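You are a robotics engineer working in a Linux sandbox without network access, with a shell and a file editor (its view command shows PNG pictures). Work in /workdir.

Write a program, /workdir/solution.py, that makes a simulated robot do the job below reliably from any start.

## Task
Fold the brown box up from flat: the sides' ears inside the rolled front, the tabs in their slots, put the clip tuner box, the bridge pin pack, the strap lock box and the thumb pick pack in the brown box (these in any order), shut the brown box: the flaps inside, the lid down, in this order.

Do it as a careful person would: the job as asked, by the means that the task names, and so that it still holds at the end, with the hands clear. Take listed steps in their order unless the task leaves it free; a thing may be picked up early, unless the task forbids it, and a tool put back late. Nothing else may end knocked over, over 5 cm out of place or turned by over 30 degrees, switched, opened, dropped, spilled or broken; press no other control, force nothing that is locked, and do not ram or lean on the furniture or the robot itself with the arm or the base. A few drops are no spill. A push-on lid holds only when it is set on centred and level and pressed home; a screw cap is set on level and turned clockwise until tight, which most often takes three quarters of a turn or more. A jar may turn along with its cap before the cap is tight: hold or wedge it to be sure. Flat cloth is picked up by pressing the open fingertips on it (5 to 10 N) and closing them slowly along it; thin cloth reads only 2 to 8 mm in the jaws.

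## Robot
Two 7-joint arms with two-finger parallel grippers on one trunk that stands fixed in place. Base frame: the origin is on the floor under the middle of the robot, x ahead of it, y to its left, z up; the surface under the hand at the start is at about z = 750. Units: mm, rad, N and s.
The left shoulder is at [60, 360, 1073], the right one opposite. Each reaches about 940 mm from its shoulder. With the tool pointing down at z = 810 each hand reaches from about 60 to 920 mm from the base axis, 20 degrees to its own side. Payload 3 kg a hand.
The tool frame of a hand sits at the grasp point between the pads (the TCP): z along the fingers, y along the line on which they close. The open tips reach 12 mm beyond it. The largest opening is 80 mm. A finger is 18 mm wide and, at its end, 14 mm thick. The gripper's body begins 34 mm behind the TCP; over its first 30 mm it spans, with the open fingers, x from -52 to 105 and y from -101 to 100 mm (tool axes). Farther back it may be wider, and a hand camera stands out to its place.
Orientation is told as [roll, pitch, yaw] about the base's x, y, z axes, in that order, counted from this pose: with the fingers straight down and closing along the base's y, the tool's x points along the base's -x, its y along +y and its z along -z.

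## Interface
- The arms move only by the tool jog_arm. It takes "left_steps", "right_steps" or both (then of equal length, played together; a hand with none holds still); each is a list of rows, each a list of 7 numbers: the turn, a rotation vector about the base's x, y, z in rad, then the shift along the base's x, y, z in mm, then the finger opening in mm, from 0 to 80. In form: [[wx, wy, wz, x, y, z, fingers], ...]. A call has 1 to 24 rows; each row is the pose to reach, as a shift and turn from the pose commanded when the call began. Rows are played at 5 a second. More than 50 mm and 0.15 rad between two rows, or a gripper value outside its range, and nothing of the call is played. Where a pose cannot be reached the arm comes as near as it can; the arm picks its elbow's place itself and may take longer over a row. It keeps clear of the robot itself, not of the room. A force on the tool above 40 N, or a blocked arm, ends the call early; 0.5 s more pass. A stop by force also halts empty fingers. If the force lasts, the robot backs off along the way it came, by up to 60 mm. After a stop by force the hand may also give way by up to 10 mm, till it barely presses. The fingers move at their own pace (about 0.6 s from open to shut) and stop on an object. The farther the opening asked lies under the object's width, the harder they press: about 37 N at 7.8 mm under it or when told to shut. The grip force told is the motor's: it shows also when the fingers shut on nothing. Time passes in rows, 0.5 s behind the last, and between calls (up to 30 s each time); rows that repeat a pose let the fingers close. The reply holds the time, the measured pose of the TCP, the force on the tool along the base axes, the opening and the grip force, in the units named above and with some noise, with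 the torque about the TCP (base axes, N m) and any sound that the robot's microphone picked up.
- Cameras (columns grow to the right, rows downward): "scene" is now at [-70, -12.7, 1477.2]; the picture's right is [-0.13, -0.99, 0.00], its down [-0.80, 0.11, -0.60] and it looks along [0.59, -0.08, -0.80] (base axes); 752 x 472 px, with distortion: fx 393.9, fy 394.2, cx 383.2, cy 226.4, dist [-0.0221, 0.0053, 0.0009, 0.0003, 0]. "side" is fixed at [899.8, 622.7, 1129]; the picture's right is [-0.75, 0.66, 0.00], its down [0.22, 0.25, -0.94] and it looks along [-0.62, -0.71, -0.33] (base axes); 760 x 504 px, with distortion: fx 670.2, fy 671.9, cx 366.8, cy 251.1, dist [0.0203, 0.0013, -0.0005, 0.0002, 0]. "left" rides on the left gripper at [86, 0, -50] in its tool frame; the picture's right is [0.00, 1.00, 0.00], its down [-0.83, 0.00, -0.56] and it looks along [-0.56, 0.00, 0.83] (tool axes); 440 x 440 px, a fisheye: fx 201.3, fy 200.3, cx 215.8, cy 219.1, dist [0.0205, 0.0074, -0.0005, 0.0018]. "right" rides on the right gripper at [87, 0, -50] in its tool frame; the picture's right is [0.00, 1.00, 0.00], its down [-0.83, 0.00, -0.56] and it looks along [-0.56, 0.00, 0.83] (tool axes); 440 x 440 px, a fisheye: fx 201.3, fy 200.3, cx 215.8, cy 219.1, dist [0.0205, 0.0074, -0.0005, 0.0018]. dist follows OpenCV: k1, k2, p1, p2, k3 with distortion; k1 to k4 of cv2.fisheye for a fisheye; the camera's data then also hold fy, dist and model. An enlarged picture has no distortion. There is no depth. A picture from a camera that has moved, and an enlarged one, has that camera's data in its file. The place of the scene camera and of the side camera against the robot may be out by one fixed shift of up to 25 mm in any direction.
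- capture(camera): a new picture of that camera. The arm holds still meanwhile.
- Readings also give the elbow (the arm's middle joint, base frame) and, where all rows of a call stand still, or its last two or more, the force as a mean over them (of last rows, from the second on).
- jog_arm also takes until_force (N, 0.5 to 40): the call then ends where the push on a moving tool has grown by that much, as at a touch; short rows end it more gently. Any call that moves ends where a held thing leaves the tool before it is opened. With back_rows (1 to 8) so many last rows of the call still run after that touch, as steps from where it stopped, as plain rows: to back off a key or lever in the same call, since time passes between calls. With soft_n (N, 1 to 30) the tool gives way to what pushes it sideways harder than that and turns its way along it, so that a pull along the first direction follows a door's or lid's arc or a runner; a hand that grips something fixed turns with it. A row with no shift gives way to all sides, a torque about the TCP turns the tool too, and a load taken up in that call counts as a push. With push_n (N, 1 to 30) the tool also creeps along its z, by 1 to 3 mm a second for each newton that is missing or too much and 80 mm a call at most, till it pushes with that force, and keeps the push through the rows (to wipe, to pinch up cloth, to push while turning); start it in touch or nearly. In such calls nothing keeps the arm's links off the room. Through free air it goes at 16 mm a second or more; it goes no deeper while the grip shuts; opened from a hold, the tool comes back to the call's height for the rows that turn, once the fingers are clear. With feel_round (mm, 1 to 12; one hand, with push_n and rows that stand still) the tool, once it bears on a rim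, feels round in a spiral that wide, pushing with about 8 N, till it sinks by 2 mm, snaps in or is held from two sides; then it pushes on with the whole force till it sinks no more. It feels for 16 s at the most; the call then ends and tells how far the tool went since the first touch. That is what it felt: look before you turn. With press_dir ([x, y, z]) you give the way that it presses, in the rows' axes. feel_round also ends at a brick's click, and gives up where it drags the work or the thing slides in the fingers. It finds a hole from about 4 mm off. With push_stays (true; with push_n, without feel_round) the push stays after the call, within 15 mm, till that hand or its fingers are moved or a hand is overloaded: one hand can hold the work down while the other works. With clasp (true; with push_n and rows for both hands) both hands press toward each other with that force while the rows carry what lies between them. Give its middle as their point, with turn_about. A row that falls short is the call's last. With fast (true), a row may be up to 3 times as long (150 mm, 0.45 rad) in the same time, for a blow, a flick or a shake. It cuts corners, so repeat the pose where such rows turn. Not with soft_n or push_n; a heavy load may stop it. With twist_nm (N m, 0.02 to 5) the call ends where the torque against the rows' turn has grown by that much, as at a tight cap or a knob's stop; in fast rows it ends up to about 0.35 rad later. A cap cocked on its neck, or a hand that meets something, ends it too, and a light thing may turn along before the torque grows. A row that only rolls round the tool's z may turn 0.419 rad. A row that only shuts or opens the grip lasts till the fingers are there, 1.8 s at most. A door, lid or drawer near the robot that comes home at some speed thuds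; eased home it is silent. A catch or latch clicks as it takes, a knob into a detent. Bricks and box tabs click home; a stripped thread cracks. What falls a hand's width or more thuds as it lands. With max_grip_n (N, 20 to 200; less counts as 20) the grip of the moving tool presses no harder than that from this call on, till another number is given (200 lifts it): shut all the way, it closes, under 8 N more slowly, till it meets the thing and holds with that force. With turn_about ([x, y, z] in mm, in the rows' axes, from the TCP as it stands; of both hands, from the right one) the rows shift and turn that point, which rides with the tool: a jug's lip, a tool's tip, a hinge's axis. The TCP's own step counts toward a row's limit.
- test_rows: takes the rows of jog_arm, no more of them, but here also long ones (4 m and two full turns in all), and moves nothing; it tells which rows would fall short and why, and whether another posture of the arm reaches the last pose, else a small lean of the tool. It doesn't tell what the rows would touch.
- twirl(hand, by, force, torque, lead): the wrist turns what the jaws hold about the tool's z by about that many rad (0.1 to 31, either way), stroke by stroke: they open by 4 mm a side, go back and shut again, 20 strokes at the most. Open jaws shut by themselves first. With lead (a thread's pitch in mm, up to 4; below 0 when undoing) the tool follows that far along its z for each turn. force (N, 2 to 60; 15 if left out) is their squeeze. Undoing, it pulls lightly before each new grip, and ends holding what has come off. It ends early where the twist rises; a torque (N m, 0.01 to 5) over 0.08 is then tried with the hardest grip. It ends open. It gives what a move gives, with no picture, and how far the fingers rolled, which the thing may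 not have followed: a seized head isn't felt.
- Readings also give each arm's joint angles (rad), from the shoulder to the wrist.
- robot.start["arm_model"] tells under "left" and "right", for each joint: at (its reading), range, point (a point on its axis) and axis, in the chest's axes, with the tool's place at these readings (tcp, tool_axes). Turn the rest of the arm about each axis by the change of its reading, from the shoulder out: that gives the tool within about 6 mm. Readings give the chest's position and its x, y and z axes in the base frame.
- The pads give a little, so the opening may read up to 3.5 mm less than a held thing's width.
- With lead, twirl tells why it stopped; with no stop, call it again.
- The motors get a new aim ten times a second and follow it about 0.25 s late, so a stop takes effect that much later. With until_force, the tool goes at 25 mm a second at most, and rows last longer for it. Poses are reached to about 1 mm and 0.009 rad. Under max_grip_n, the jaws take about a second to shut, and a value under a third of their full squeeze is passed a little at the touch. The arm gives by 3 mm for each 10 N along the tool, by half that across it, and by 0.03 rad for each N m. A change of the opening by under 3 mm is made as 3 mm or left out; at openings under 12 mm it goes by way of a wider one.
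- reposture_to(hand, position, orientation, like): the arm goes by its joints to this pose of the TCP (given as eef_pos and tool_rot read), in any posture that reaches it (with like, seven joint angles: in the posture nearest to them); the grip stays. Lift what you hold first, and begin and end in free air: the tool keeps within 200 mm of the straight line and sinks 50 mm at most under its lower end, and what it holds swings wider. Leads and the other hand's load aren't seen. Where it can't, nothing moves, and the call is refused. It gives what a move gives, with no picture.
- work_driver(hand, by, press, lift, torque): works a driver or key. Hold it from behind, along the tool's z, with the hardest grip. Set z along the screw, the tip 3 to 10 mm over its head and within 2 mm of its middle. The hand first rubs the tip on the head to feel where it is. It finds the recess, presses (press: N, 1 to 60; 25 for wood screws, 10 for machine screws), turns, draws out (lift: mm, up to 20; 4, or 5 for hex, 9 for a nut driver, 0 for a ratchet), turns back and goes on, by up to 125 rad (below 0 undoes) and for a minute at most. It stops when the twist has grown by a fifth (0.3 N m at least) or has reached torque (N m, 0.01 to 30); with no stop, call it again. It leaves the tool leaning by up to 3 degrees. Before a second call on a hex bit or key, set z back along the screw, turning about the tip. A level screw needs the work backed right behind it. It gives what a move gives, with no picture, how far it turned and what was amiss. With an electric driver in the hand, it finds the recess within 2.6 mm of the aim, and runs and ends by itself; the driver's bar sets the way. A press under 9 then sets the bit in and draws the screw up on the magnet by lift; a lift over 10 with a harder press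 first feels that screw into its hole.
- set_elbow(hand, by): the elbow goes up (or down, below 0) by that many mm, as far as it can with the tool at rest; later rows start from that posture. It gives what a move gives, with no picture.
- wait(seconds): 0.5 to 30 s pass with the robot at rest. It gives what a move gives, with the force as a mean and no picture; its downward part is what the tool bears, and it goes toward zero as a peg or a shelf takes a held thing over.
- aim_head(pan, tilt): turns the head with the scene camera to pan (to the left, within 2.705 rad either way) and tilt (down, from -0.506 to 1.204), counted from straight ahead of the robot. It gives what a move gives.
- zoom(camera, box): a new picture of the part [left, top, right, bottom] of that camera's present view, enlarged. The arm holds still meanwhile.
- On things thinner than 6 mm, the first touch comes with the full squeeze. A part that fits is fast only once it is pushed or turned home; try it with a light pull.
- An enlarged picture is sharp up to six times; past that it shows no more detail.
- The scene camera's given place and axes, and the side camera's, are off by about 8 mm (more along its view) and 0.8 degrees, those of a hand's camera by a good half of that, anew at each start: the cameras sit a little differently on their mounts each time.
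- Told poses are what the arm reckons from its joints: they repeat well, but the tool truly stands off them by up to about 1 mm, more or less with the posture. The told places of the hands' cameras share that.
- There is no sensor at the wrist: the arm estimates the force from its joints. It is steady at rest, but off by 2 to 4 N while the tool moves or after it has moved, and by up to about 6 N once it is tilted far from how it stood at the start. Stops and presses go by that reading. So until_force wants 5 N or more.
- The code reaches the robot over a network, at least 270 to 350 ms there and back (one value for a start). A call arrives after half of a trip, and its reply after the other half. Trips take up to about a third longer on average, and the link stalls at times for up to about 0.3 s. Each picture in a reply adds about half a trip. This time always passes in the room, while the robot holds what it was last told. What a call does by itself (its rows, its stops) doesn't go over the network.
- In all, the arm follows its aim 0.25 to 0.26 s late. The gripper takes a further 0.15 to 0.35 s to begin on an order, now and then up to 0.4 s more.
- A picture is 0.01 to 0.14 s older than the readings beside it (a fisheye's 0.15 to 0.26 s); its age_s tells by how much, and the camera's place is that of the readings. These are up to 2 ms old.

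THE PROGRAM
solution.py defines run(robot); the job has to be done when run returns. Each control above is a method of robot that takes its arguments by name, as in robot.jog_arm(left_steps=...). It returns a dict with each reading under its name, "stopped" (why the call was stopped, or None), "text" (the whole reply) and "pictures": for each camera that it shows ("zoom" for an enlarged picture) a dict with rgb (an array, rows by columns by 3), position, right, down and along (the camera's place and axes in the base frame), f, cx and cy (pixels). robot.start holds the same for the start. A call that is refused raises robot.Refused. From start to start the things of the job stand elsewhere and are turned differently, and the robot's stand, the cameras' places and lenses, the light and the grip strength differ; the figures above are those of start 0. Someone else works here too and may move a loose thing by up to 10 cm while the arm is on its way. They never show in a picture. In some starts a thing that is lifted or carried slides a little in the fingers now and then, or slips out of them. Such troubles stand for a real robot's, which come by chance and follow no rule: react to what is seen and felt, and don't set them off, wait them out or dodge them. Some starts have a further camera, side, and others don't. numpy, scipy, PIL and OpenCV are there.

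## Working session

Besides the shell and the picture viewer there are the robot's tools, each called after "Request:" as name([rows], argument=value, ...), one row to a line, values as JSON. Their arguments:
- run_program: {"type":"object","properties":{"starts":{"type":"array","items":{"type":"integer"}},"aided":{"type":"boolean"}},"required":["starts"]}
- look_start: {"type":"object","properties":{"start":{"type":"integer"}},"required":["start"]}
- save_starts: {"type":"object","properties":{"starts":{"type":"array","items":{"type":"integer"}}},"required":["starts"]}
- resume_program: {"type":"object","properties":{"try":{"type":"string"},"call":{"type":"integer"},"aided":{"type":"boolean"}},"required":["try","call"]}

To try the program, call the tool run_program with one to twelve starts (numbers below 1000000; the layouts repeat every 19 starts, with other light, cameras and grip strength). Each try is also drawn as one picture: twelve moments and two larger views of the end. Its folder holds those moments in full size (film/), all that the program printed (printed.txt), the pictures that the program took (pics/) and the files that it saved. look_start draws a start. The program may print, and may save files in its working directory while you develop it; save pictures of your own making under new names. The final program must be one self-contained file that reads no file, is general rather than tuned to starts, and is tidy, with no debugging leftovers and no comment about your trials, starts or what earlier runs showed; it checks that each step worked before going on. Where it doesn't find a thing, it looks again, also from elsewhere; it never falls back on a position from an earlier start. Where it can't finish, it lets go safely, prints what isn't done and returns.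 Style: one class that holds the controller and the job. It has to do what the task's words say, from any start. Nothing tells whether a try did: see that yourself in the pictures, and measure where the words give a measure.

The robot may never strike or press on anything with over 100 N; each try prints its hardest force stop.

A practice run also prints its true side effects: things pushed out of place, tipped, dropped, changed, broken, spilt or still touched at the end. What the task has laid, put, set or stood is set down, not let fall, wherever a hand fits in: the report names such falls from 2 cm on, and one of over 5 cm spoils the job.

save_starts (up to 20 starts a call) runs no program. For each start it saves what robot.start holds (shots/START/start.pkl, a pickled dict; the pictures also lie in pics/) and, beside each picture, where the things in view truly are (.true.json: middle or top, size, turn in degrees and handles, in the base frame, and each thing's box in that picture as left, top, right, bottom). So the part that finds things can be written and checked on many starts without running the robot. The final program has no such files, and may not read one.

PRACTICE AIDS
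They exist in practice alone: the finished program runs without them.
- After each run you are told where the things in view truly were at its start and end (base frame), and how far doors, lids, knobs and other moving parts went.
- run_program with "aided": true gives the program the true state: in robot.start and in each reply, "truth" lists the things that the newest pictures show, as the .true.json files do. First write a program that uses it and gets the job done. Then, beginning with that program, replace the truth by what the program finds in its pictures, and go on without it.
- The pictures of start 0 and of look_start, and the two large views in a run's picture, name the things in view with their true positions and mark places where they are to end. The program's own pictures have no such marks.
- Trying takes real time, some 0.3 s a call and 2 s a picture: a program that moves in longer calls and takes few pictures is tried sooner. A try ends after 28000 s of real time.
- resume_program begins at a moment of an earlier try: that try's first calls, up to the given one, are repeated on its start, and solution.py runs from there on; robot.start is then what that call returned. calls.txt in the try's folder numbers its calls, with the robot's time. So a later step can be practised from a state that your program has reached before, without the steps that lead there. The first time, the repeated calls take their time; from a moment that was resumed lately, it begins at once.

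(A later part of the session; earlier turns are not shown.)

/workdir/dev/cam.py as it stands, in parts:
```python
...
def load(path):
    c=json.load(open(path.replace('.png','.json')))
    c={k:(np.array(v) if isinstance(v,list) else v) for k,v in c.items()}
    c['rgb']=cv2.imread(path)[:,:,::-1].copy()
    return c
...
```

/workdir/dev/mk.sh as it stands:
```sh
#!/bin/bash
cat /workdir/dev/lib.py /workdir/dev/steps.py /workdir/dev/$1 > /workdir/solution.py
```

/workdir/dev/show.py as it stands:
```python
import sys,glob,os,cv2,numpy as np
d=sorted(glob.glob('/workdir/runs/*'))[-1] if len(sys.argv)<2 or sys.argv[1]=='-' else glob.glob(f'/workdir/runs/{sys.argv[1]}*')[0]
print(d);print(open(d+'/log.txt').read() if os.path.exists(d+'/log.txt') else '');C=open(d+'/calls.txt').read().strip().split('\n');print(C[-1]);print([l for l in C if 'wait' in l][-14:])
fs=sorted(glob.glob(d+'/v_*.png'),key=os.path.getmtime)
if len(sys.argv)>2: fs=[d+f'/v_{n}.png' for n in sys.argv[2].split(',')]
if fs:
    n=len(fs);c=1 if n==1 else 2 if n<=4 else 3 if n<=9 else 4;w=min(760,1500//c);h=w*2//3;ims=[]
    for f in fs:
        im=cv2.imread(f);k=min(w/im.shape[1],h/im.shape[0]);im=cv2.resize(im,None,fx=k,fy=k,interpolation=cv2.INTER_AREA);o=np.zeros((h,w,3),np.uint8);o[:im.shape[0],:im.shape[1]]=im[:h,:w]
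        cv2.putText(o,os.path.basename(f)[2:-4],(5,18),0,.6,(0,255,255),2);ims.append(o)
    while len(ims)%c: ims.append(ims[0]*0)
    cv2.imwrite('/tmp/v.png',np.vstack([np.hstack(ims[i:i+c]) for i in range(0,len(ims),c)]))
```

```bash
cd /workdir/fin; cat dev.py mk.sh show.py; grep -n "^def \|^    def " ../dev/steps.py; ls /workdir /workdir/runs 2>/dev/null | tail -40
```

```text
# ================================================================ development only
import glob, pickle, time, traceback, json
cv2.setNumThreads(1)
AB = lambda n: ''.join(w[0] if len(n.split()) > 1 else w[:2] for w in n.split())


def tname(n):
    n = n.replace('brown box ', '').replace('right ', 'far ').replace('left ', 'near ').replace('lid wing', 'wing')
    return {'front wall': 'front', 'wall top': 'top', 'inner wall': 'inner', 'back wall': 'back', 'lid flap': 'flap'}.get(n, n)


class Spy:
    def __init__(s, robot, job):
        s.r, s.job, s.start, s.Refused = robot, job, robot.start, robot.Refused

    def __getattr__(s, name):
        def call(**kw):
            try:
                r = getattr(s.r, name)(**kw)
            except s.Refused as e:
                s.job.log('  REFUSED', name, str(e)[:200]); raise
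            s.job.saw(name, kw, r)
            return r
        return call


class Dev(BoxPacker):
    STOP = None; SHOTS = ()

    def __init__(s, robot):
        s.f = open('log.txt', 'w'); s.T = {}; s.fresh = set(); s.finished = []; s.hist = {}; s.now = 0; s.peak = {}; s.looks = []; s.pics = []; s.scams = {}; s.n = 0
        start = robot.start
        if 'left_eef_pos' not in start: start = robot.start = robot.wait(seconds=.5)
        super().__init__(Spy(robot, s))
        s.saw('start', {}, start)
        if start['time_s'] > .6:
            key = (start['time_s'], *start['left_eef_pos'], *start['right_eef_pos'])
            for f in sorted(glob.glob('/workdir/runs/*/state.pkl'))[::-1]:
                try: H = pickle.load(open(f, 'rb'))
                except Exception: continue
                k = [k for k in H if np.abs(np.subtract(k, key)).max() < .6]
                if k:
                    s.__dict__.update(H[k[-1]]); s.log('resumed', f[-28:], s.finished[-1:]); s.views = [s.view(h) for h in HANDS]; break
            else: s.log('NO STATE')

    def log(s, *a):
        print(*[np.round(x, 1) if isinstance(x, (np.ndarray, float)) else x for x in a], file=s.f, flush=True)

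    def saw(s, name, kw, r):
        s.now = r.get('time_s', s.now)
        for t in r.get('truth') or []:
            if r.get('pictures'): s.T[tname(t['name'])] = t; s.fresh.add(tname(t['name']))
        for c, p in (r.get('pictures') or {}).items():
            if c in HANDS: s.pics.append((c, {**p, 'rgb': cv2.imencode('.png', p['rgb'])[1]}))
            elif c != 'zoom': s.scams[c] = {**p, 'rgb': np.zeros(p['rgb'].shape[:2] + (0,))}
        for h in HANDS:
            if h + '_ft_force' in r: s.peak[h] = max(s.peak.get(h, 0), np.linalg.norm(r[h + '_ft_force']))
        extra = [l[:170] for l in r['text'].split('\n') if 'out of reach' in l or l.startswith('heard')]
        if r.get('stopped') and not ('until_force' in kw and 'limit' not in r['stopped']): extra.append(r['stopped'][:90])
        if extra:
            where = [f.name + ':' + str(f.lineno) for f in traceback.extract_stack() if f.name not in ('call', 'saw', 'play', 'move', 'travel', 'logged')][-1]
            s.log('  !', s.now, where, *extra)
            if s.box and not extra[0].startswith('heard'): s.hands(r)
        elif name == 'reposture_to': s.log('  reposture', kw['hand'])

    def hands(s, r=None):
        r = r or s.reading
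        s.log('    ', *[f"{h[0]}{np.round(to_frame(s.box, r[h + '_eef_pos'])).astype(int)} w{r[h + '_width']} F{np.round(rz(-s.box['yaw']) @ r[h + '_ft_force']).astype(int)} q{np.round(r[h + '_joint angles'], 1)}" for h in HANDS])

    def shot(s, name, p=(0, 60, 50), half=300):
        c = 'side' if 'side' in s.scams else 'scene'; cam = s.scams[c]; P = to_base(s.box, p)
        u, v = project({**cam, 'axes': np.array([cam['right'], cam['down'], cam['along']]).T}, P)
        k = half * cam['f'] / np.linalg.norm(P - cam['position']); H, W = cam['rgb'].shape[:2]
        s.fresh = set()
        try: r = s.robot.zoom(camera=c, box=[int(max(0, u - k)), int(max(0, v - k * H / W)), int(min(W, u + k)), int(min(H, v + k * H / W))])
        except s.robot.Refused: return
        s.n += 1; cv2.imwrite(f'v_{s.n:02d}{name}.jpg', r['pictures']['zoom']['rgb'][:, :, ::-1])
        b = s.T.get('brown box')
        s.log('  shot', s.n, name, *[f"{AB(n)}={s.T[n]['now']:.0f}" for n in PANELS if n in s.fresh and 'now' in s.T[n]], b and np.round(to_frame(s.box, b['centre'])), b and b['yaw'] - round(s.box['yaw']))

    def move(s, *a, **k):
        super().move(*a, **k)
        who = traceback.extract_stack()[-2].name
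        if who in s.SHOTS: s.shot(who[:9]); s.hands()

    def true_box(s):
        b = s.T.get('brown box')
        if not b or 'brown box' not in s.fresh: return None
        return {'x': b['centre'][0], 'y': b['centre'][1], 'yaw': b['yaw'], **{n: s.T[n]['now'] for n in PANELS if n in s.fresh and 'now' in s.T[n]}}

    def report(s, before, expected):
        t = s.true_box(); x, y, yaw = place_in(s.edge, s.box)
        o = [f'at({x:.0f},{s.box["y"]:.0f},{yaw:.1f})']
        if before: o.append('moved(%.0f,%.0f,%.1f)' % place_in(before, s.box))
        if t: o.append('err(%.1f,%.1f,%.1f)' % place_in(t, s.box))
        o += [f"{AB(n)}={s.box.get(n, 0):.0f}" + (f"/{t[n]:.0f}" if t and n in t else '') for n in PANELS if n in expected or t and n in t and abs(t[n] - s.box.get(n, 0)) > 9]
        s.log('  look', s.now, *o, f'q{LAST[0]:.2f}', 'F%.0f,%.0f' % (s.peak[LEFT], s.peak[RIGHT])); s.peak = {h: 0 for h in HANDS}

    def look(s, expected):
        s.fresh = set(); before = dict(s.box)
        try: super().look(expected)
        finally:
            s.looks.append(dict(pics=s.pics[-2:], before=before, expected=expected, truth=s.true_box(), T=dict(s.T), errors=s.errors, card=s.card, box=dict(s.box))); s.pics = []
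            pickle.dump(s.looks, open('looks.pkl', 'wb')); s.report(before, expected)

    def spot(s, name, views, around=None, reach=300):
        old = s.goods.get(name); ok = super().spot(name, views, around, reach); t = s.T.get(name); g = s.goods.get(name)
        e = t and g and (*place_in({'x': t['centre'][0], 'y': t['centre'][1], 'yaw': 0}, g)[:2], (g['yaw'] - t['yaw'] + 90) % 180 - 90)
        if around is not None or not ok and not old or ok and old and np.hypot(*place_in(old, g)[:2]) > 15 or e and name in s.fresh and np.hypot(*e[:2]) > 8:
            s.log('  spot', AB(name), ok, reach, f'{BEST[0]:.2f}', g and 'at(%.0f,%.0f,%.0f)' % place_in(s.box, g), e and 'err(%.1f,%.1f,%.1f)' % e, '' if name in s.fresh else 'stale')
        BEST[0] = 0
        return ok

    def carry(s, name, target, floor=0):
        if not floor: s.log('  park', AB(name), 'at(%.0f,%.0f,%.0f)' % place_in(s.box, target))
        return super().carry(name, target, floor)

    def survey(s):
        if s.work: return
        super().survey(); s.report(None, {})
        s.log('  edge', np.array(place_in({'x': 0, 'y': 0, 'yaw': s.edge['yaw']}, s.edge)[0]), float(s.edge['yaw']), 'work(%.0f,%.0f)' % (s.work['x'], s.work['y']), len(s.goods))
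        s.mark('survey')

    def mark(s, what):
        s.finished.append(what); l = s.reading = s.robot.wait(seconds=.5)
        s.hist[(l['time_s'], *l['left_eef_pos'], *l['right_eef_pos'])] = pickle.loads(pickle.dumps({k: getattr(s, k) for k in ('aims', 'errors', 'box', 'edge', 'work', 'card', 'goods', 'clicks', 'finished', 'T', 'scams')}))
        pickle.dump(s.hist, open('state.pkl', 'wb')); s.log('MARK', l['time_s'], what)

    def achieve(s, what, done, step, expected=None, attempts=3):
        key = what + ' ' + ','.join(map(str, (expected or {}).values()))
        if key in s.finished: return
        def logged():
            try: step()
            except RuntimeError as e:
                s.log('  TROUBLE', str(e)[:80]); s.hands(); s.shot('trouble'); raise
        super().achieve(what, done, logged, expected, attempts); s.mark(key)
        if s.STOP and s.STOP in what: raise SystemExit


LAST, BEST, _fit, _good = [0], [0], fit_box, find_good
def fit_box(*a, **k):
    r = _fit(*a, **k); LAST[0] = r[2]; return r
def find_good(*a, **k):
    r = _good(*a, **k); BEST[0] = max(BEST[0], r[0]); return r


def run(robot):
    job = Dev(robot)
    try: job.run()
    except SystemExit: pass
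    except Exception: job.log(traceback.format_exc())
    if job.box: job.shot('end')
    job.log('END', job.now, round(time.process_time()))
#!/bin/bash
# mk.sh            -> final program;  mk.sh dev ["python lines"] -> with the logging subclass
cd /workdir/fin; cat geo.py see.py pose.py job.py > P.py
if [ "$1" = dev ]; then (cat P.py dev.py; echo "$2") > ../solution.py; else cp P.py ../solution.py; fi
python3 -c "import ast;ast.parse(open('/workdir/solution.py').read())"; wc -l ../solution.py
"""show.py RUN [start ...] [-t N] [-p pattern]: logs of a batch; montage of shots in /tmp/v.png"""
import sys,glob,os,re,cv2,numpy as np
a=sys.argv[1:];opt={}
for k in('-t','-p','-g'):
    if k in a: i=a.index(k);opt[k]=a[i+1];del a[i:i+2]
run=a[0] if a and a[0]!='-' else sorted(glob.glob('/workdir/runs/*'))[-1].split('/')[-1][:3]
ds=sorted(glob.glob(f'/workdir/runs/{int(run):03d}_*'),key=lambda d:int(d.split('start')[-1]))
if a[1:]: ds=[d for d in ds if d.split('start')[-1] in a[1:]]
fs=[]
for d in ds:
    C={}
    if os.path.exists(d+'/calls.txt'): C={l.split()[1]:l.split()[0] for l in open(d+'/calls.txt') if ' wait' in l}
    L=open(d+'/log.txt').read().rstrip().split('\n') if os.path.exists(d+'/log.txt') else []
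    o=[]
    for l in L:
        if l.startswith('MARK'):
            t=l.split()[1];m=f" #{C.get(t,'?')} "+' '.join(l.split()[2:])[:22].replace('fold the ','')
            if o and o[-1].startswith('  look'): o[-1]+=m;continue
            l='MARK'+m
        o.append(l)
    if '-g' in opt: o=[l for l in o if re.search(opt['-g'],l)]
    print('==',d.split('/')[-1]);print('\n'.join(l.replace('  look ',' ') for l in o[-int(opt.get('-t',999)):]))
    fs+=[f for f in sorted(glob.glob(d+'/v_*.jpg')) if re.search(opt.get('-p','.'),os.path.basename(f))]
if fs:
    fs=fs[:20];n=len(fs);c=1 if n==1 else 2 if n<=4 else 3 if n<=9 else 4;w=min(700,1400//c);h=w*2//3;ims=[]
    for f in fs:
        im=cv2.imread(f);k=min(w/im.shape[1],h/im.shape[0]);im=cv2.resize(im,None,fx=k,fy=k,interpolation=cv2.INTER_AREA);o=np.zeros((h,w,3),np.uint8);o[:im.shape[0],:im.shape[1]]=im[:h,:w]
        cv2.putText(o,f.split('start')[-1][:-4].replace('/v_',' '),(5,18),0,.55,(0,255,255),2);ims.append(o)
    while len(ims)%c: ims.append(ims[0]*0)
    cv2.imwrite('/tmp/v.png',np.vstack([np.hstack(ims[i:i+c]) for i in range(0,len(ims),c)]))
4:def dirn(a): return A(np.cos(np.radians(a)),np.sin(np.radians(a)),0)
5:def facing(out,lean): return tool(out+180,lean,out)   # camera and lean toward 'out', fingers spread across it
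6:def lift(b,h,dz,v=40):
8:def tip(p,out,lean,w):
11:def touch(hinge,out,a,d,lean,w,h=14,bite=3.5,floor=1.5,flip=False):
19:def up(q,dz,dxy=(0,0)): return (q[0]+A(*dxy,dz),q[1],q[2])
20:def pin(b,h,p,out,lean,w,n=24,z=2.8,also=None):
24:def pinpose(p,out,lean,w,z): return tip((*p,z),out,lean,w)
25:def arc(a0,a1,step=13): return np.linspace(a0,a1,int(np.ceil(abs(a1-a0)/step))+1)
26:def ang(b,n): return b.T[n]['now']
27:def seek(b,c='side',p=(0,60,30),half=330,name=None):
33:def cs(a): return np.cos(np.radians(a)),np.sin(np.radians(a))
35:def upright(b,h,R): return rz(split(b.B@R,h)[0])@R0
36:def homepose(h): return tip((40,390,180),BACK,0,80) if h=='left' else tip((40,-190,180),FRONT,0,80)
37:def route(b,h,q):
42:def joints(b,t): b.log('  J',t,b.last['time_s'],*[' '.join(f'{x:.1f}' for x in b.last[h+'_joint angles'])+' |' for h in('left','right')])
43:def enter(b,**Q):
48:def home(b,hands=('left','right')):
55:def near_side(b,rep):
57:    def N(a,bite=3.5): return touch(H,NEAR,a,SD,25,0,bite=bite,floor=None)
63:def inward(b,dx,rep):
65:    def N(bite): return touch(H,NEAR,a,SD,25,80,bite=bite)
67:def tilt(b,s,ax,ypin,wpin,leanpin,rep,top=50,y=60,tag='z'):
70:    def Z(al,bite=2,give=10): c,n=cs(al);return touch((s*(ax-L*c),y,1.4+L*n),out,a+al+give,SD,25+.35*al,0,h=40,bite=bite,flip=s<0)
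76:def pairpose(hx,d,y,w,st,a,h,lean,bite):
78:def rows(L): return {h:[q[h] for q in L] for h in L[0]}
79:def fold(b,s,hx,d,y,w,a0,rep,first=False,top=95,tag='f',px=12,hold=1,zc=62,st=0,wp=80):
82:    def N(a,bite=3.5): return touch((s*hx,y,1.4),out,a,d,np.interp(a,(70,125),(14,20) if s>0 else (18,21)),w,h=np.interp(a,(100,150),(12,7)),bite=bite)
91:def slide(b,org,yaw):
93:    def q(h,d,z): x,y,o=pts[h];return tip((x+d,y-d*(h=='right'),z),o,0,0)
99:def ears(b,f,rep,top=160,r=42,z=18,lean=14,held=False):
102:    def E(g,a,dz=0,off=0):
115:def turn(q,y,a,z=1.4):
118:def wid(q,w): return (q[0],q[1],w)
119:def zfront(b,rep,g=1,top=49):
121:    def Z(t): k=min(1,t/20);return turn(turn(G,YB,1*k),YF,t)
129:def hold_side(b,g,also=None):
132:def front_up(b,a0,rep,x=0):
133:    def N(a,bite=4): return touch((x,YF,1.4),FRONT,a,105.3,np.interp(a,(50,90),(30,20)),0,h=14,bite=bite)
134:    def U(a,bite=3): return touch((x,-88.5,51.3),FRONT,a,52,np.interp(a,(110,170),(20,10)),0,h=np.interp(a,(140,190),(13,8)),bite=bite)
139:def roll(b,rep):
140:    def T(y,z,lean,w=44): return at((0,y,z),tool(0,lean,FRONT),(0,-w/2,12),w)
144:    def C(z,w): return (A(0,-71.5,z+12),tool(0),w)
156:def flap(b,rep,pitch=30,top=120,yaw=0):
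158:    def box(q,t): return up(turn(q,-93,t,0),t*.6)
159:    def K(t,f,l=0,w=0,back=0): return box(turn(turn(turn((A(0,YP+27+back,1.4),rx(-90)@tool(yaw),w),YP,f),YL,l*.35),YB,l*.65),t)
169:def lidpt(phi,s,n=1.4):
171:def lid(b,rep,p0=25,yaw=0):
173:    def N(phi,bite=2): return touch(lidpt(phi,0,0),BACK,phi,172.9,25,0,h=np.interp(phi,(60,110),(18,35)),bite=bite)
174:    def S(P,lean,w=80): return at((0,*P),tool(yaw,lean,BACK),(0,-w/2*np.cos(np.radians(yaw)),12),w)
178:    def L(phi,s,lean,w=80):
182:    def K(y,z,lean): return at((0,y,z),facing(FRONT,lean),(-8.8,0,12),0)
034_start0
035_start0
036_start0
037_start0
038_start0
039_start0
040_start0
041_start0
042_start0
043_start0
044_start0
045_start0
046_start0
047_start0
048_start0
049_start0
050_start0
051_start0
052_start0
053_start0
054_start0
055_start0
056_start0
057_start0
058_start0
059_start0
060_start1
060_start16
060_start5
060_start6
061_start0
061_start1
061_start6
062_start0
063_start0
063_start1
063_start10
063_start17
063_start2
063_start6
```

```bash
cd /workdir/fin; sed -n 96,200p ../dev/steps.py; python3 show.py 63 1 -t 45 | grep -v reposture | cut -c1-260; for r in 055 056 057 058 059; do echo == $r; ls ../runs/${r}_start0 | head -20 | tr '\n' ' '; tail -n 22 ../runs/${r}_start0/log.txt | cut -c1-200; done 2>/dev/null | tail -70
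```

```text
    b.go(**{h:[q(h,8,z[h]+1),q(h,8,z[h]),q(h,0,z[h])] for h in pts},v=5)
    b.frame(org,yaw);b.go(**{h:[q(h,0,z[h])] for h in pts},v=10,om=.05)
    b.go(**{h:[q(h,6,z[h]+3),q(h,6,60)] for h in pts},v=30)
def ears(b,f,rep,top=160,r=42,z=18,lean=14,held=False):
    """f=-1: front ears"""
    work,hand,out=('right','left',FRONT) if f<0 else ('left','right',BACK);P=(0,-f*120)
    def E(g,a,dz=0,off=0):
        c,s=cs(a);u=A(-g*s,f*c);n=A(g*c,f*s);C=A(g*68.6,f*88.2)+r*u+n*(1.4+off+15.3*abs(c)+8.5*abs(s))
        return tip((*C,z+dz),out,lean,0)
    po=FAR if f<0 else FAR
    if held: mv(b,**{work:[E(1,-45,45,8)]});b.go(**{work:[E(1,-45,0,8)]},v=30)
    else:
        mv(b,**{work:[E(1,-45,70,8)],hand:[pinpose(P,po,0,80,120),pinpose(P,po,0,80,62)]});joints(b,'ears')
        pin(b,hand,P,po,0,80,also={work:[E(1,-45,20,8),E(1,-45,0,8)]})
    for g in(1,-1):
        b.go(**{work:([E(g,-45,45,8),E(g,-45,0,8)] if g<0 else [])+[E(g,a) for a in arc(-45,top,20)]+[E(g,top)]*5},v=32);rep(f'e{f}{g}')
        b.go(**{work:[E(g,a) for a in(135,110,90)]+[E(g,80,10,3),E(g,80,45,3)]},v=32)
    if not held: b.go(**{hand:[pinpose(P,po,0,80,70)]})
YF,YB,YL,YP=-91.7,91.7,141.6,314.5
def turn(q,y,a,z=1.4):
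    """pose q turned by a about the x axis through (y,z)"""
    c=A(0,y,z);return (c+rx(a)@(q[0]-c),rx(a)@q[1],q[2])
def wid(q,w): return (q[0],q[1],w)
def zfront(b,rep,g=1,top=49):
    G=(A(g*64.5,270,27),facing(BACK,24),0);P=(0,-122)
    def Z(t): k=min(1,t/20);return turn(turn(G,YB,1*k),YF,t)
    mv(b,left=[wid(up(G,50),30)],right=[pinpose(P,FRONT,22,40,60)]);joints(b,'zf')
    pin(b,'right',P,FRONT,22,40,also={'left':[wid(up(G,10),30),wid(G,30)]})
    b.go(left=[G]*2)
    b.go(left=[Z(t) for t in(3,*arc(8,top,6))]+[Z(top)]*10,v=48);rep('zf')
    b.go(left=[Z(t) for t in arc(top-6,17,6)],v=48)
    b.go(right=[pinpose(P,FRONT,22,40,z) for z in(3,30,70)],left=[Z(17)]*2+[Z(t) for t in(12,7,2,0)],v=40)
    b.go(left=[wid(G,30)]*2+[wid(up(G,60),30)])
def hold_side(b,g,also=None):
    G=(A(g*69.5,45,37),facing(BACK,20),0)
    mv(b,left=[wid(up(G,45),44)],**(also or {}));b.go(left=[wid(G,44)],v=25);b.go(left=[G]*2);return G
def front_up(b,a0,rep,x=0):
    def N(a,bite=4): return touch((x,YF,1.4),FRONT,a,105.3,np.interp(a,(50,90),(30,20)),0,h=14,bite=bite)
    def U(a,bite=3): return touch((x,-88.5,51.3),FRONT,a,52,np.interp(a,(110,170),(20,10)),0,h=np.interp(a,(140,190),(13,8)),bite=bite)
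    G=hold_side(b,1,{'right':[up(N(a0,-14),30)]});joints(b,'fu')
    b.go(right=[N(a0,-14),N(a0,-3),N(a0,1)]+[N(a) for a in arc(a0+5,92,9)],v=28);rep('fu1')
    b.go(right=[U(a) for a in arc(110,200)]+[U(200)]*4,v=28);rep('fu2')
    b.go(right=[U(a,0) for a in(170,140,115)]+[N(a,0) for a in(85,70)]+[N(60,-10),up(N(60,-10),20,(0,-25))],v=40)
def roll(b,rep):
    def T(y,z,lean,w=44): return at((0,y,z),tool(0,lean,FRONT),(0,-w/2,12),w)
    mv(b,right=[T(-195,95,20)]);joints(b,'roll')
    b.go(right=[T(-195,50,25),T(-150,55,25),T(-115,48,25),T(-102,41,25),T(-94,35,23),T(-93.5,31,14),T(-93.5,28,7)],v=22);rep('r1')
    p,R=b.inbox('left');b.go(left=[(p,R,30)]*2+[(p+A(0,0,45),R,30),(p+A(0,90,80),R,30)])
    def C(z,w): return (A(0,-71.5,z+12),tool(0),w)
    b.go(right=[C(29,44),C(29,27),C(29,27),C(12,27)],v=8);b.hand('right','pre')
    for k in range(5):
        b.go(right=[C(12,0)]*3);rep('close%d'%k)
        if b.last['right_width']<10.5: break
        b.go(right=[C(12,b.last['right_width']+6)]*2)
    z=b.inbox('right')[0][2]-12-b.F('right')[2]*.3
    b.go(right=[C(z-5,0),C(z-9,0),C(z-9,0)],v=3);rep('push')
    b.go(right=[C(z-3,0),C(z-3,15),C(z-3,15),C(8,15),C(3,15),C(0,15),C(0,15)],v=3);rep('palm')
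    b.go(right=[C(8,20),C(20,20),C(20,0),C(20,0)],v=10);rep('r2')
    b.O=b.O+b.B@A(0,16.8,0)

def flap(b,rep,pitch=30,top=120,yaw=0):
    G=(A(0,-88.3,32),tool(0),0)
    def box(q,t): return up(turn(q,-93,t,0),t*.6)
    def K(t,f,l=0,w=0,back=0): return box(turn(turn(turn((A(0,YP+27+back,1.4),rx(-90)@tool(yaw),w),YP,f),YL,l*.35),YB,l*.65),t)
    mv(b,left=[(A(0,330,330),tool(yaw,30,BACK),50),K(pitch,0,0,50,50)]);joints(b,'flap0')
    b.go(right=[box(G,t) for t in arc(0,pitch,7)],left=[K(pitch,0,0,50,50)],v=40)
    b.go(left=[K(pitch,0,0,50)],v=25);b.go(left=[K(pitch,0)]*2);rep('grip')
    k=np.linspace(0,1,9)[1:]
    b.go(right=[box(G,pitch*(1-u)) for u in k],left=[K(pitch*(1-u),20*u,60*u) for u in k],v=48);rep('raise')
    b.go(left=[K(0,20+60*u,60-40*u) for u in k],v=48)
    b.go(right=[wid(G,30)]*2+[wid(up(G,70),30),wid(up(G,100,(0,-80)),30)])
    b.go(left=[K(0,f,12) for f in arc(87,top,7)]+[K(0,top,12)]*8);rep('twist');joints(b,'twist')
    b.go(left=[K(0,top-(top-62)*u,12+10*u) for u in k]+[K(0,62,22,24)]*2+[K(0,62,22,24,60)])
def lidpt(phi,s,n=1.4):
    be=min(90,.68*phi);c,sn=cs(be);u=A(0,*cs(phi));return A(0,YB+49.9*c,1.4+49.9*sn)+s*u+n*A(0,u[2],-u[1])
def lid(b,rep,p0=25,yaw=0):
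    G=(A(69.5,-60,40),facing(FRONT,30),0)
    def N(phi,bite=2): return touch(lidpt(phi,0,0),BACK,phi,172.9,25,0,h=np.interp(phi,(60,110),(18,35)),bite=bite)
    def S(P,lean,w=80): return at((0,*P),tool(yaw,lean,BACK),(0,-w/2*np.cos(np.radians(yaw)),12),w)
    mv(b,left=[up(N(p0,-25),70)],right=[wid(up(G,70,(0,-25)),30)]);joints(b,'lid0')
    b.go(left=[N(p0,-25)],right=[wid(up(G,20,(0,-10)),30),wid(G,30)],v=30);b.go(right=[G]*2)
    b.go(left=[N(a) for a in arc(p0,120,9)],v=40);rep('l1')
    def L(phi,s,lean,w=80):
        e=180-phi;return S(lidpt(phi,s,1.4+max(0,15.3*np.sin(np.radians(e-lean))))[1:],lean,w)
    q=L(118,125,30);mv(b,left=[(q[0],q[1],0)]);b.go(left=[q]*2);rep('l2');joints(b,'l2')
    b.go(left=[L(120,100,33),L(126,75,35),L(135,62,35)],v=20);rep('l3')
    def K(y,z,lean): return at((0,y,z),facing(FRONT,lean),(-8.8,0,12),0)
    b.go(right=[wid(G,30)]*2+[wid(up(G,45,(0,-45)),30),K(-125,72,8)],v=35)
    b.go(left=[S((35,86),32),S((23,77.6),26)],v=10);rep('l4')
    b.go(right=[K(-105,70,5),K(-96,64,6),K(-86,59,9),K(-78,57,12)],v=8);rep('l5')
    b.go(left=[S((18.6,70.5),20.5),S((16.5,65),16)],v=5);rep('l6')
    b.go(right=[K(-100,62,12),K(-140,110,12)],v=25);rep('l7')
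    b.go(left=[S((14.5,58),11),S((13.7,52.7),6),S((13.7,49),4),S((13.7,49),4)],v=4);rep('l8')
    b.go(left=[S((22,56),4),S((22,130),4)],v=25);rep('l9')
== 063_start1
 531.8 at(105,-59,4.2) moved(-0,-2,0.2) err(2.9,-1.3,0.1) fr=76/90 q0.93 F3,3 #257 pack the clip tuner bo
  spot bpp True 130 0.79 at(1,473,77) err(2.9,-1.0,-1.0) 
  spot ctb True 80 0.76 at(-25,-33,-1) err(1.0,-1.6,0.0) 
  spot bpp True 80 0.77 at(35,-29,90) err(3.0,-1.1,-0.5) 
 563.2 at(105,-59,4.2) moved(0,-0,-0.0) err(3.0,-1.7,0.1) fr=76/90 q0.92 F3,3 #274 pack the bridge pin pa
  spot tpp True 130 0.81 at(179,379,75) err(0.4,0.5,-2.5) 
  spot ctb True 80 0.76 at(-25,-32,-1) err(1.1,-1.0,0.0) 
  spot bpp True 80 0.78 at(34,-28,90) err(2.1,-0.5,-0.5) 
  spot tpp True 80 0.89 at(-31,38,92) err(2.6,0.5,0.0) 
 591.7 at(105,-59,4.2) moved(0,0,-0.0) err(3.1,-1.5,0.1) fr=76/90 q0.93 F3,2 #291 pack the thumb pick pa
  spot slb True 130 0.80 at(138,-301,98) err(0.3,1.0,1.0) 
  spot ctb True 80 0.75 at(-27,-32,-1) err(-0.3,-0.8,0.0) 
  spot bpp True 80 0.79 at(33,-27,90) err(1.2,-1.3,-0.5) 
  spot tpp True 80 0.89 at(-32,38,93) err(0.2,0.7,1.5) 
  spot slb True 80 0.78 at(29,44,2) err(3.2,1.7,2.0) 
 620.8 at(106,-59,4.2) moved(0,0,-0.0) err(2.2,-1.4,0.0) fr=76/90 q0.94 F2,2 #307 pack the strap lock bo
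 646.3 at(108,-59,4.5) moved(2,0,0.4) err(2.5,-1.3,0.4) fr=76/90 ba=0 li=15/10 q0.93 F3,4 #320 raise the lid 12,13
  ! 659.0 close_lid:1293 stopped in row 15 (left hand): the force on the tool passed its limit at 40 N (the reading
     l[  1  76 196] w8.9 F[3 6 6] q[-0.9  1.3  1.6  2.3 -1.3  0.9 -0.1] r[ 72 -74  40] w2.6 F[ 1 -6  1] q[-2.  -0.7  2.3  2.2  1.5  1.  -2.4]
  TROUBLE stopped in row 15 (left hand): the force on the tool passed its limit at 40 N (t
     l[  1  76 196] w8.9 F[3 6 6] q[-0.9  1.3  1.6  2.3 -1.3  0.9 -0.1] r[ 72 -74  40] w2.6 F[ 1 -6  1] q[-2.  -0.7  2.3  2.2  1.5  1.  -2.4]
  shot 3 trouble fr=90 to=84 in=95 li=88 fl=67 fs=89 fw=86 ffe=90 nw=86 nfe=90 [ -1. -16.   2.] 3.0
 673.5 at(110,-75,7.2) moved(1,-16,2.7) err(2.7,-1.0,0.1) fr=76/90 ba=2 li=33/41 fl=23/64 q1.01 F9,6
  ! 684.5 close_lid:1293 stopped in row 13 (left hand): the force on the tool passed its limit at 58 N (the reading
     l[ -1  75 196] w0.3 F[1 0 4] q[-0.8  0.9  1.5  2.4 -1.1  0.6 -0.1] r[ 72 -75  40] w2.6 F[ 2 -4  0] q[-2.  -0.7  2.3  2.2  1.4  1.  -2.4]
  TROUBLE stopped in row 13 (left hand): the force on the tool passed its limit at 58 N (t
     l[ -1  75 196] w0.3 F[1 0 4] q[-0.8  0.9  1.5  2.4 -1.1  0.6 -0.1] r[ 72 -75  40] w2.6 F[ 2 -4  0] q[-2.  -0.7  2.3  2.2  1.4  1.  -2.4]
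  shot 4 trouble fr=90 to=84 in=95 li=93 fl=69 fs=90 fw=84 ffe=90 nw=86 nfe=90 [  3. -19.   1.] 0.0
 697.1 at(118,-93,7.4) moved(5,-19,0.2) err(2.3,-0.2,0.3) fr=76/90 ba=4 li=43/46 fl=29/64 q0.99 F4,4
  ! 707.5 close_lid:1293 stopped in row 12 (left hand): the force on the tool passed its limit at 46 N (the reading
     l[ -1  79 196] w9.9 F[-1  2  4] q[-0.8  1.   1.5  2.3 -1.2  0.7 -0. ] r[ 72 -75  40] w2.6 F[ 2 -3  1] q[-2.  -0.8  2.3  2.1  1.5  1.  -2.4]
  TROUBLE stopped in row 12 (left hand): the force on the tool passed its limit at 46 N (t
     l[ -1  79 196] w9.9 F[-1  2  4] q[-0.8  1.   1.5  2.3 -1.2  0.7 -0. ] r[ 72 -75  40] w2.6 F[ 2 -3  1] q[-2.  -0.8  2.3  2.1  1.5  1.  -2.4]
  shot 5 trouble fr=90 to=84 in=95 li=91 fl=69 fs=90 fw=84 ffe=90 nw=86 nfe=90 [  5. -14.   2.] -1.0
 720.7 at(126,-105,6.6) moved(6,-13,-0.8) err(1.2,-0.4,0.5) fr=76/90 ba=3 li=46/45 fl=23/64 q0.94 F5,4
  shot 6 end fr=90 to=84 in=95 li=45 fl=64 fs=90 fw=84 ffe=90 nfe=90 [-1.  0.  1.] 0.0
END 731.2 75
  H  right [ -0.3 -71.2  31.5] w 9.3 F [ 0.3 -1.  -1.2] q56 [1.398, 0.749]
== 057
calls.txt cmd.pkl film film.png log.txt pics printed.txt solution.py v_close0.png v_e1-1.png v_e11.png v_free.png v_grip.png v_palm.png v_r1.png v_r2.png v_twist.png   H pre right [ -0.1 -71.8  25.1] w 25.9 F [ 0.6 -1.6  5. ] q56 [1.426, 0.74]
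  S close0 frwa=90 inwa=110 wato=70 lfrea=90 rfrea=90 rbaea=-26 lsi=88 rsi=88 bawa=2 rliwi=88 box[ 1. 17.  2.] y3.0 t0
  H  right [  0.2 -71.9  25.3] w 9.0 F [-0.3 -1.2  5.3] q56 [1.419, 0.742]
  S palm frwa=89 inwa=102 wato=72 lfrea=90 rfrea=90 rbaea=-26 lsi=88 rsi=88 bawa=2 rliwi=88 box[ 1. 14.  1.] y3.0 t0
  H  right [  0.5 -71.8  20.5] w 14.7 F [-1.8  0.4 27.7] q56 [1.443, 0.733]
  S r2 frwa=90 inwa=103 wato=78 lfrea=90 rfrea=90 rbaea=-26 lsi=89 rsi=89 bawa=2 rliwi=88 box[-0. 17. 11.] y3.0 t0
  H  right [ -0.4 -71.5  31.5] w 9.0 F [-0.1  0.3 -0.8] q56 [1.398, 0.747]
MARK roll t 274.1
  S e11 frwa=90 inwa=103 rbaea=161 wato=77 lfrea=90 rfrea=90 rsi=89 bawa=0 lsi=89 lbaea=-28 box[-0. -1. 11.] y3.0 t1
  H  right [ -0.3 -88.6  31.2] w 9.0 F [ 0.3  0.  -0.7] q56 [1.398, 0.749]
  S e1-1 frwa=90 inwa=103 lbaea=161 wato=77 lfrea=90 rfrea=90 lsi=89 bawa=0 rbaea=88 rsi=89 box[-0. -1. 11.] y3.0 t1
  H  right [ -0.5 -88.6  31.2] w 9.0 F [-0.8 -0.1 -0.2] q56 [1.4, 0.745]
MARK be t 293.2
  J flap0 296.3 -1.7 1.0 1.8 2.9 0.1 0.4 0.1 | -1.5 -0.8 2.0 2.6 1.4 0.7 -0.7 |
  S grip frwa=90 lifl=3 inwa=103 wato=78 lfrea=90 rfrea=90 lsi=89 rsi=89 li=-3 lliwi=88 box[ -0. -18.  75.] y3.0 t30
  H  right [  -0.  -104.9   48.5] w 9.0 F [0.2 0.4 1.1] q56 [1.538, 1.065]
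  S twist lifl=121 li=2 lliwi=88 rliwi=88 wato=78 frwa=90 inwa=101 lfrea=90 rfrea=90 bawa=4 box[ 6. -0.  2.] y4.0 t0
  H  right [-1.000e-01 -1.683e+02  1.319e+02] w 30.1 F [-0.3  0.5  0.5] q56 [1.066, 0.852]
  J twist 311.5 0.5 0.4 0.2 2.3 -0.6 1.0 1.3 | -1.3 -0.7 1.5 2.7 1.1 0.9 -0.7 |
  J home 320.1 -1.6 0.6 1.8 2.6 -0.7 0.9 -0.7 | -1.2 -0.4 1.3 2.6 0.6 0.8 -2.0 |
  S free wato=78 lifl=65 rfrea=90 frwa=90 inwa=101 lfrea=90 rliwi=88 li=-1 lliwi=88 rsi=89 box[-0. -1.  1.] y3.0 t0
MARK flap t 322.0
== 058
calls.txt cmd.pkl film film.png log.txt pics printed.txt solution.py v_close0.png v_e1-1.png v_e11.png v_free.png v_grip.png v_palm.png v_push.png v_r1.png v_r2.png v_twist.png   S push frwa=90 inwa=102 wato=78 lfrea=90 rfrea=90 rbaea=-26 lsi=89 rsi=89 bawa=2 rliwi=88 box[-0. 17.  2.] y3.0 t0
  H  right [  0.2 -71.3  25.3] w 9.0 F [-5.9 -0.4 31.5] q56 [1.421, 0.738]
  !  ['heard: click, click']
  S palm inwa=90 frwa=90 wato=89 lfrea=90 rfrea=90 rbaea=-26 lsi=89 rsi=89 bawa=2 rliwi=88 box[ 1. 16.  1.] y3.0 t0
  H  right [  0.7 -71.   18.9] w 15.0 F [-4.6  1.5 21. ] q56 [1.45, 0.73]
  S r2 inwa=91 frwa=90 wato=89 lfrea=90 rfrea=90 rbaea=-26 lsi=89 rsi=89 bawa=2 rliwi=88 box[ 1. 17.  2.] y3.0 t0
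  H  right [ -0.2 -71.7  32.1] w 9.3 F [0.3 0.5 0.2] q56 [1.398, 0.744]
MARK roll t 276.6
  S e11 inwa=91 frwa=90 wato=89 rbaea=156 lfrea=90 rfrea=90 rsi=89 bawa=2 lsi=89 lbaea=-28 box[1. 0. 2.] y3.0 t0
  H  right [ -0.1 -88.5  32.1] w 9.3 F [ 1.4  0.7 -0.3] q56 [1.398, 0.745]
  S e1-1 inwa=91 frwa=90 wato=89 lbaea=156 lfrea=90 rfrea=90 lsi=89 bawa=2 rbaea=85 rsi=89 box[-0.  0.  2.] y3.0 t0
  H  right [ -0.3 -88.4  32.1] w 9.3 F [0.3 0.1 0.2] q56 [1.398, 0.744]
MARK be t 295.8
  J flap0 299.1 -0.5 -0.4 0.7 2.7 1.5 1.3 -0.8 | -1.5 -0.8 2.0 2.6 1.4 0.7 -0.7 |
  S grip inwa=91 frwa=90 lifl=0 wato=89 lfrea=90 rfrea=90 lsi=89 li=-2 rsi=89 lliwi=88 box[  0. -13.  66.] y3.0 t29
  H  right [  -0. -105.   49.] w 9.3 F [ 1.4 -0.2  0.9] q56 [1.539, 1.058]
  S twist lifl=121 li=2 lliwi=88 rliwi=88 wato=88 frwa=89 inwa=91 lfrea=90 rfrea=90 bawa=4 box[4. 0. 1.] y3.0 t0
  H  right [   0.  -168.1  132.6] w 30.4 F [ 0.2  0.7 -0.3] q56 [1.063, 0.85]
  J twist 314.6 0.9 0.4 -0.2 2.3 -0.5 1.0 1.1 | -1.3 -0.7 1.5 2.7 1.1 0.8 -0.7 |
  J home 323.3 -0.4 -0.2 0.8 2.6 0.2 0.7 -1.4 | -1.2 -0.4 1.3 2.6 0.6 0.8 -2.0 |
  S free wato=88 lifl=65 rfrea=90 frwa=89 inwa=91 lfrea=90 rliwi=88 li=-1 lliwi=88 rsi=89 box[-2.  0.  1.] y3.0 t0
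MARK flap t 325.2
== 059
calls.txt cmd.pkl film film.png log.txt pics printed.txt solution.py v_end.png v_free.png v_grip.png v_l1.png v_l2.png v_l3.png v_l4.png v_l5.png v_l6.png v_l7.png v_l8.png v_l9.png   H  left [ 0.7 90.5 88.2] w 80.0 F [ 3.6 -3.9  7.6] q56 [1.121, -0.012]
  H  right [ 69.8 -59.8  39.1] w 2.6 F [ 3.1 -1.7  2.3] q56 [1.449, 0.913]
  S l4 wato=88 bawa=90 lifl=62 lbaea=90 rbaea=90 frwa=89 li=66 inwa=91 rfrea=90 lfrea=90 box[  0. -12.   1.] y2.0 t0
  H  left [-0.1 64.1 71.6] w 79.7 F [ 1.5 -0.8  2.5] q56 [0.817, 0.138]
  H  right [   0.6 -135.3   82. ] w 0.0 F [ 0.1 -0.6  0. ] q56 [0.983, 0.534]
  S l5 wato=88 lifl=109 inwa=91 frwa=89 bawa=88 lfrea=90 rfrea=90 lbaea=90 rbaea=90 li=69 box[  0. -10.   1.] y2.0 t0
  H  left [-0.1 64.7 71.4] w 79.7 F [0.9 0.9 2.9] q56 [0.82, 0.133]
  H  right [ -0.  -88.6  66.9] w 0.0 F [ 0.2 -2.9  1.8] q56 [1.152, 0.548]
  S l6 wato=88 lifl=111 inwa=91 frwa=89 bawa=90 lfrea=90 rfrea=90 li=69 lbaea=90 rbaea=90 box[  2. -13.   1.] y2.0 t0
  H  left [ 1.8 60.5 75.7] w 78.7 F [-2.3 14.7 21.3] q56 [0.569, 0.264]
  H  right [  0.1 -92.2  66. ] w 0.0 F [ 2.3 -8.8 -3. ] q56 [1.168, 0.559]
  S l7 bawa=87 lbaea=89 rbaea=89 li=83 lifl=91 wato=88 lliwi=88 rliwi=88 frwa=89 inwa=91 box[  2. -15.   1.] y2.0 t0
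  H  left [ 0.2 58.7 65. ] w 79.7 F [ 4.1 -0.1  0.2] q56 [0.532, 0.278]
  H  right [-1.000e-01 -1.513e+02  1.197e+02] w 0.0 F [0.4 0.3 0.4] q56 [0.777, 0.576]
  S l8 bawa=88 lbaea=90 rbaea=90 li=94 wato=88 lliwi=88 rliwi=88 lsi=90 frwa=89 inwa=91 box[  2. -15.   1.] y2.0 t0
  H  left [ 0.  55.  59.8] w 80.0 F [ 2.6 -1.5  2.5] q56 [0.284, 0.487]
  H  right [ 1.000e-01 -1.512e+02  1.196e+02] w 0.0 F [0.6 0.6 0.2] q56 [0.777, 0.576]
  S l9 wato=88 frwa=89 inwa=91 lifl=86 lfrea=90 rfrea=90 bawa=88 li=94 lbaea=90 rbaea=90 box[  2. -15.   1.] y2.0 t0
  H  left [-1.000e-01  6.330e+01  1.394e+02] w 79.7 F [ 2.4 -0.6  0.4] q56 [0.204, 0.625]
  H  right [ 1.000e-01 -1.512e+02  1.196e+02] w 0.0 F [0.6 0.9 0.6] q56 [0.777, 0.576]
  J home 365.1 0.9 -0.2 -0.6 2.6 -0.2 0.7 -1.1 | -1.2 -0.5 1.3 2.6 0.6 0.8 -2.0 |
  S end wato=88 rfrea=90 frwa=89 inwa=91 lifl=86 lfrea=90 li=94 rsi=90 rliwi=88 lsi=90 box[  2. -15.   1.] y2.0 t0
```

```bash
cd /workdir/fin; grep -E "^  S|^  !" ../runs/059_start0/log.txt | head -12 | cut -c1-200; python3 show.py 63 1 6 -p trouble -g "back ear|flap|raise" | cut -c1-200; tail -5 ../runs/063_start1/printed.txt | cut -c1-200; python3 - <<'E'
import pickle
L=pickle.load(open('/workdir/runs/063_start1/looks.pkl','rb'))
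T=L[-1]['T']
for k,v in T.items():
    if 'now' in v or k=='brown box': print(k,{a:b for a,b in v.items() if a not in('name','box')})
E
```

```text
  S grip lifl=-0 inwa=91 frwa=90 wato=89 lfrea=90 rfrea=90 lsi=89 li=-2 rsi=89 lliwi=88 box[  1. -12.  66.] y3.0 t29
  S raise lifl=16 inwa=91 frwa=90 wato=89 lfrea=90 rfrea=90 li=36 lsi=89 rsi=89 lliwi=88 box[1. 1. 5.] y3.0 t2
  S twist lifl=117 li=14 lliwi=88 rliwi=88 wato=88 frwa=89 inwa=91 lfrea=90 rfrea=90 bawa=5 box[3. 1. 9.] y3.0 t5
  S free lifl=61 wato=88 rfrea=90 frwa=89 inwa=91 lfrea=90 rliwi=88 li=13 lliwi=88 rsi=89 box[1. 1. 1.] y3.0 t0
  S l1 rfrea=90 lifl=62 li=51 rsi=90 inwa=91 wato=88 frwa=89 rliwi=88 lliwi=88 lfrea=90 box[0. 0. 2.] y3.0 t0
  S l2 li=43 rfrea=90 rsi=90 inwa=91 wato=88 frwa=89 lliwi=88 rliwi=88 lifl=62 lfrea=90 box[0. 0. 2.] y3.0 t0
  S l3 rfrea=90 li=59 rsi=90 bawa=78 rbaea=90 lbaea=90 inwa=91 wato=88 frwa=89 rliwi=88 box[0. 0. 1.] y3.0 t0
  S l4 wato=88 bawa=90 lifl=62 lbaea=90 rbaea=90 frwa=89 li=66 inwa=91 rfrea=90 lfrea=90 box[  0. -12.   1.] y2.0 t0
  S l5 wato=88 lifl=109 inwa=91 frwa=89 bawa=88 lfrea=90 rfrea=90 lbaea=90 rbaea=90 li=69 box[  0. -10.   1.] y2.0 t0
  S l6 wato=88 lifl=111 inwa=91 frwa=89 bawa=90 lfrea=90 rfrea=90 li=69 lbaea=90 rbaea=90 box[  2. -13.   1.] y2.0 t0
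  S l7 bawa=87 lbaea=89 rbaea=89 li=83 lifl=91 wato=88 lliwi=88 rliwi=88 frwa=89 inwa=91 box[  2. -15.   1.] y2.0 t0
  S l8 bawa=88 lbaea=90 rbaea=90 li=94 wato=88 lliwi=88 rliwi=88 lsi=90 frwa=89 inwa=91 box[  2. -15.   1.] y2.0 t0
== 063_start1
 432.8 at(107,-54,3.8) moved(-3,-0,0.6) err(2.8,-0.0,0.7) fr=76/90 fbe=85 nbe=85 q0.96 F3,2 #201 near back ear
 473.3 at(105,-58,3.9) moved(-2,-4,0.1) err(2.7,-1.8,-0.2) fr=76/90 fl=61/63 q0.95 F3,4 #218 flap 62
 646.3 at(108,-59,4.5) moved(2,0,0.4) err(2.5,-1.3,0.4) fr=76/90 ba=0 li=15/10 q0.93 F3,4 #320 raise the lid 12,13
== 063_start6
 464.5 at(151,2,4.5) moved(-1,-1,0.3) err(0.2,-0.2,0.6) fbe=85 nbe=85 q0.95 F3,2 #210 near back ear
 504.1 at(147,1,4.7) moved(-4,-1,0.2) err(0.5,-0.3,0.8) fl=62/64 q1.02 F4,3 #227 flap 62
 645.0 at(149,-1,5.2) moved(2,-1,0.5) err(1.3,-1.4,0.3) ba=4 li=9/11 q0.92 F4,5 #307 raise the lid 12,13
Trouble while trying to pack the clip tuner box: the clip tuner box slipped out
Trouble while trying to shut the lid: stopped in row 15 (left hand): the force on the tool passed its limit at 40 N (the readings are from after the stop); the commanded pose is now the measured one
Trouble while trying to shut the lid: stopped in row 13 (left hand): the force on the tool passed its limit at 58 N (the readings are from after the stop); the commanded pose is now the measured one
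Trouble while trying to shut the lid: stopped in row 12 (left hand): the force on the tool passed its limit at 46 N (the readings are from after the stop); the commanded pose is now the measured one
Not done: shutting the box (could not shut the lid).
brown box {'centre': [490.0, -105.0, 751.0], 'size': [138.0, 183.0, 3.0], 'yaw': 6.0, 'tilt': 0, 'foot_top_z': [750.0, 753.0]}
flap {'centre': [463.0, 136.0, 908.0], 'handles': [[463.0, 131.0, 920.0]], 'moves': 'turns', 'axis': [0.99, 0.11, 0.0], 'pivot': [462.0, 145.0, 889.0], 'now': 64.5, 'shut_open': [90.0, 0.0]}
lid {'centre': [468.0, 90.0, 823.0], 'moves': 'turns', 'axis': [0.99, 0.11, 0.0], 'pivot': [474.0, 35.0, 756.0], 'now': 45.4, 'shut_open': [90.0, 0.0]}
near wing {'centre': [415.0, -17.0, 846.0], 'handles': [[416.0, -34.0, 854.0]], 'moves': 'turns', 'axis': [0.03, -0.26, 0.96], 'pivot': [414.0, 3.0, 849.0], 'now': 86.3, 'shut_open': [90.0, 0.0]}
far wing {'centre': [535.0, 85.0, 838.0], 'handles': [[537.0, 81.0, 856.0]], 'moves': 'turns', 'axis': [0.07, -0.63, -0.77], 'pivot': [532.0, 97.0, 823.0], 'now': 84.2, 'shut_open': [90.0, 0.0]}
inner {'centre': [499.0, -189.0, 777.0], 'handles': [[499.0, -189.0, 761.0]], 'moves': 'turns', 'axis': [-0.99, -0.11, 0.0], 'pivot': [499.0, -190.0, 802.0], 'now': 95.4, 'shut_open': [90.0, 0.0]}
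top {'centre': [499.0, -193.0, 802.0], 'moves': 'turns', 'axis': [-0.99, -0.11, 0.0], 'pivot': [500.0, -197.0, 801.0], 'now': 83.7, 'shut_open': [90.0, 0.0]}
front {'centre': [500.0, -196.0, 777.0], 'moves': 'turns', 'axis': [-0.99, -0.11, 0.0], 'pivot': [500.0, -196.0, 751.0], 'now': 89.5, 'shut_open': [90.0, 0.0]}
back {'centre': [461.0, 58.0, 752.0], 'moves': 'turns', 'axis': [1.0, 0.06, 0.0], 'pivot': [462.0, 33.0, 751.0], 'now': 1.9, 'shut_open': [90.0, 0.0]}
near front ear {'centre': [459.0, -197.0, 777.0], 'handles': [[482.0, -195.0, 768.0]], 'moves': 'turns', 'axis': [-0.02, 0.0, 1.0], 'pivot': [430.0, -200.0, 777.0], 'now': 89.9, 'shut_open': [90.0, 0.0]}
far front ear {'centre': [539.0, -189.0, 776.0], 'handles': [[516.0, -191.0, 772.0]], 'moves': 'turns', 'axis': [0.01, 0.0, -1.0], 'pivot': [568.0, -185.0, 777.0], 'now': 89.6, 'shut_open': [90.0, 0.0]}
far side {'centre': [558.0, -97.0, 777.0], 'moves': 'turns', 'axis': [0.11, -0.99, 0.0], 'pivot': [558.0, -97.0, 751.0], 'now': 90.3, 'shut_open': [90.0, 0.0]}
near side {'centre': [412.0, -102.0, 777.0], 'moves': 'turns', 'axis': [-0.13, 0.99, 0.0], 'pivot': [413.0, -102.0, 751.0], 'now': 88.8, 'shut_open': [90.0, 0.0]}
near back ear {'centre': [421.0, 32.0, 777.0], 'handles': [[442.0, 37.0, 767.0]], 'moves': 'turns', 'axis': [0.02, 0.0, -1.0], 'pivot': [393.0, 25.0, 777.0], 'now': 79.8, 'shut_open': [90.0, 0.0]}
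far back ear {'centre': [504.0, 36.0, 777.0], 'handles': [[483.0, 38.0, 773.0]], 'moves': 'turns', 'axis': [0.02, 0.0, 1.0], 'pivot': [532.0, 34.0, 777.0], 'now': 82.3, 'shut_open': [90.0, 0.0]}
largest hex key {'centre': [777.0, 230.0, 765.0], 'handles': [[786.0, 186.0, 765.0]], 'moves': 'turns', 'axis': [-0.98, -0.21, 0.0], 'pivot': [769.0, 268.0, 765.0], 'now': -0.0, 'shut_open': [0.0, 180.0]}
second hex key {'centre': [783.0, 236.0, 765.0], 'handles': [[792.0, 193.0, 765.0]], 'moves': 'turns', 'axis': [-0.98, -0.21, 0.0], 'pivot': [775.0, 270.0, 765.0], 'now': -0.0, 'shut_open': [0.0, 180.0]}
third hex key {'centre': [787.0, 241.0, 765.0], 'handles': [[796.0, 201.0, 765.0]], 'moves': 'turns', 'axis': [-0.98, -0.21, 0.0], 'pivot': [781.0, 271.0, 765.0], 'now': -0.0, 'shut_open': [0.0, 180.0]}
smallest hex key {'centre': [791.0, 247.0, 765.0], 'handles': [[800.0, 207.0, 765.0]], 'moves': 'turns', 'axis': [-0.98, -0.21, 0.0], 'pivot': [786.0, 272.0, 765.0], 'now': -0.0, 'shut_open': [0.0, 180.0]}
```

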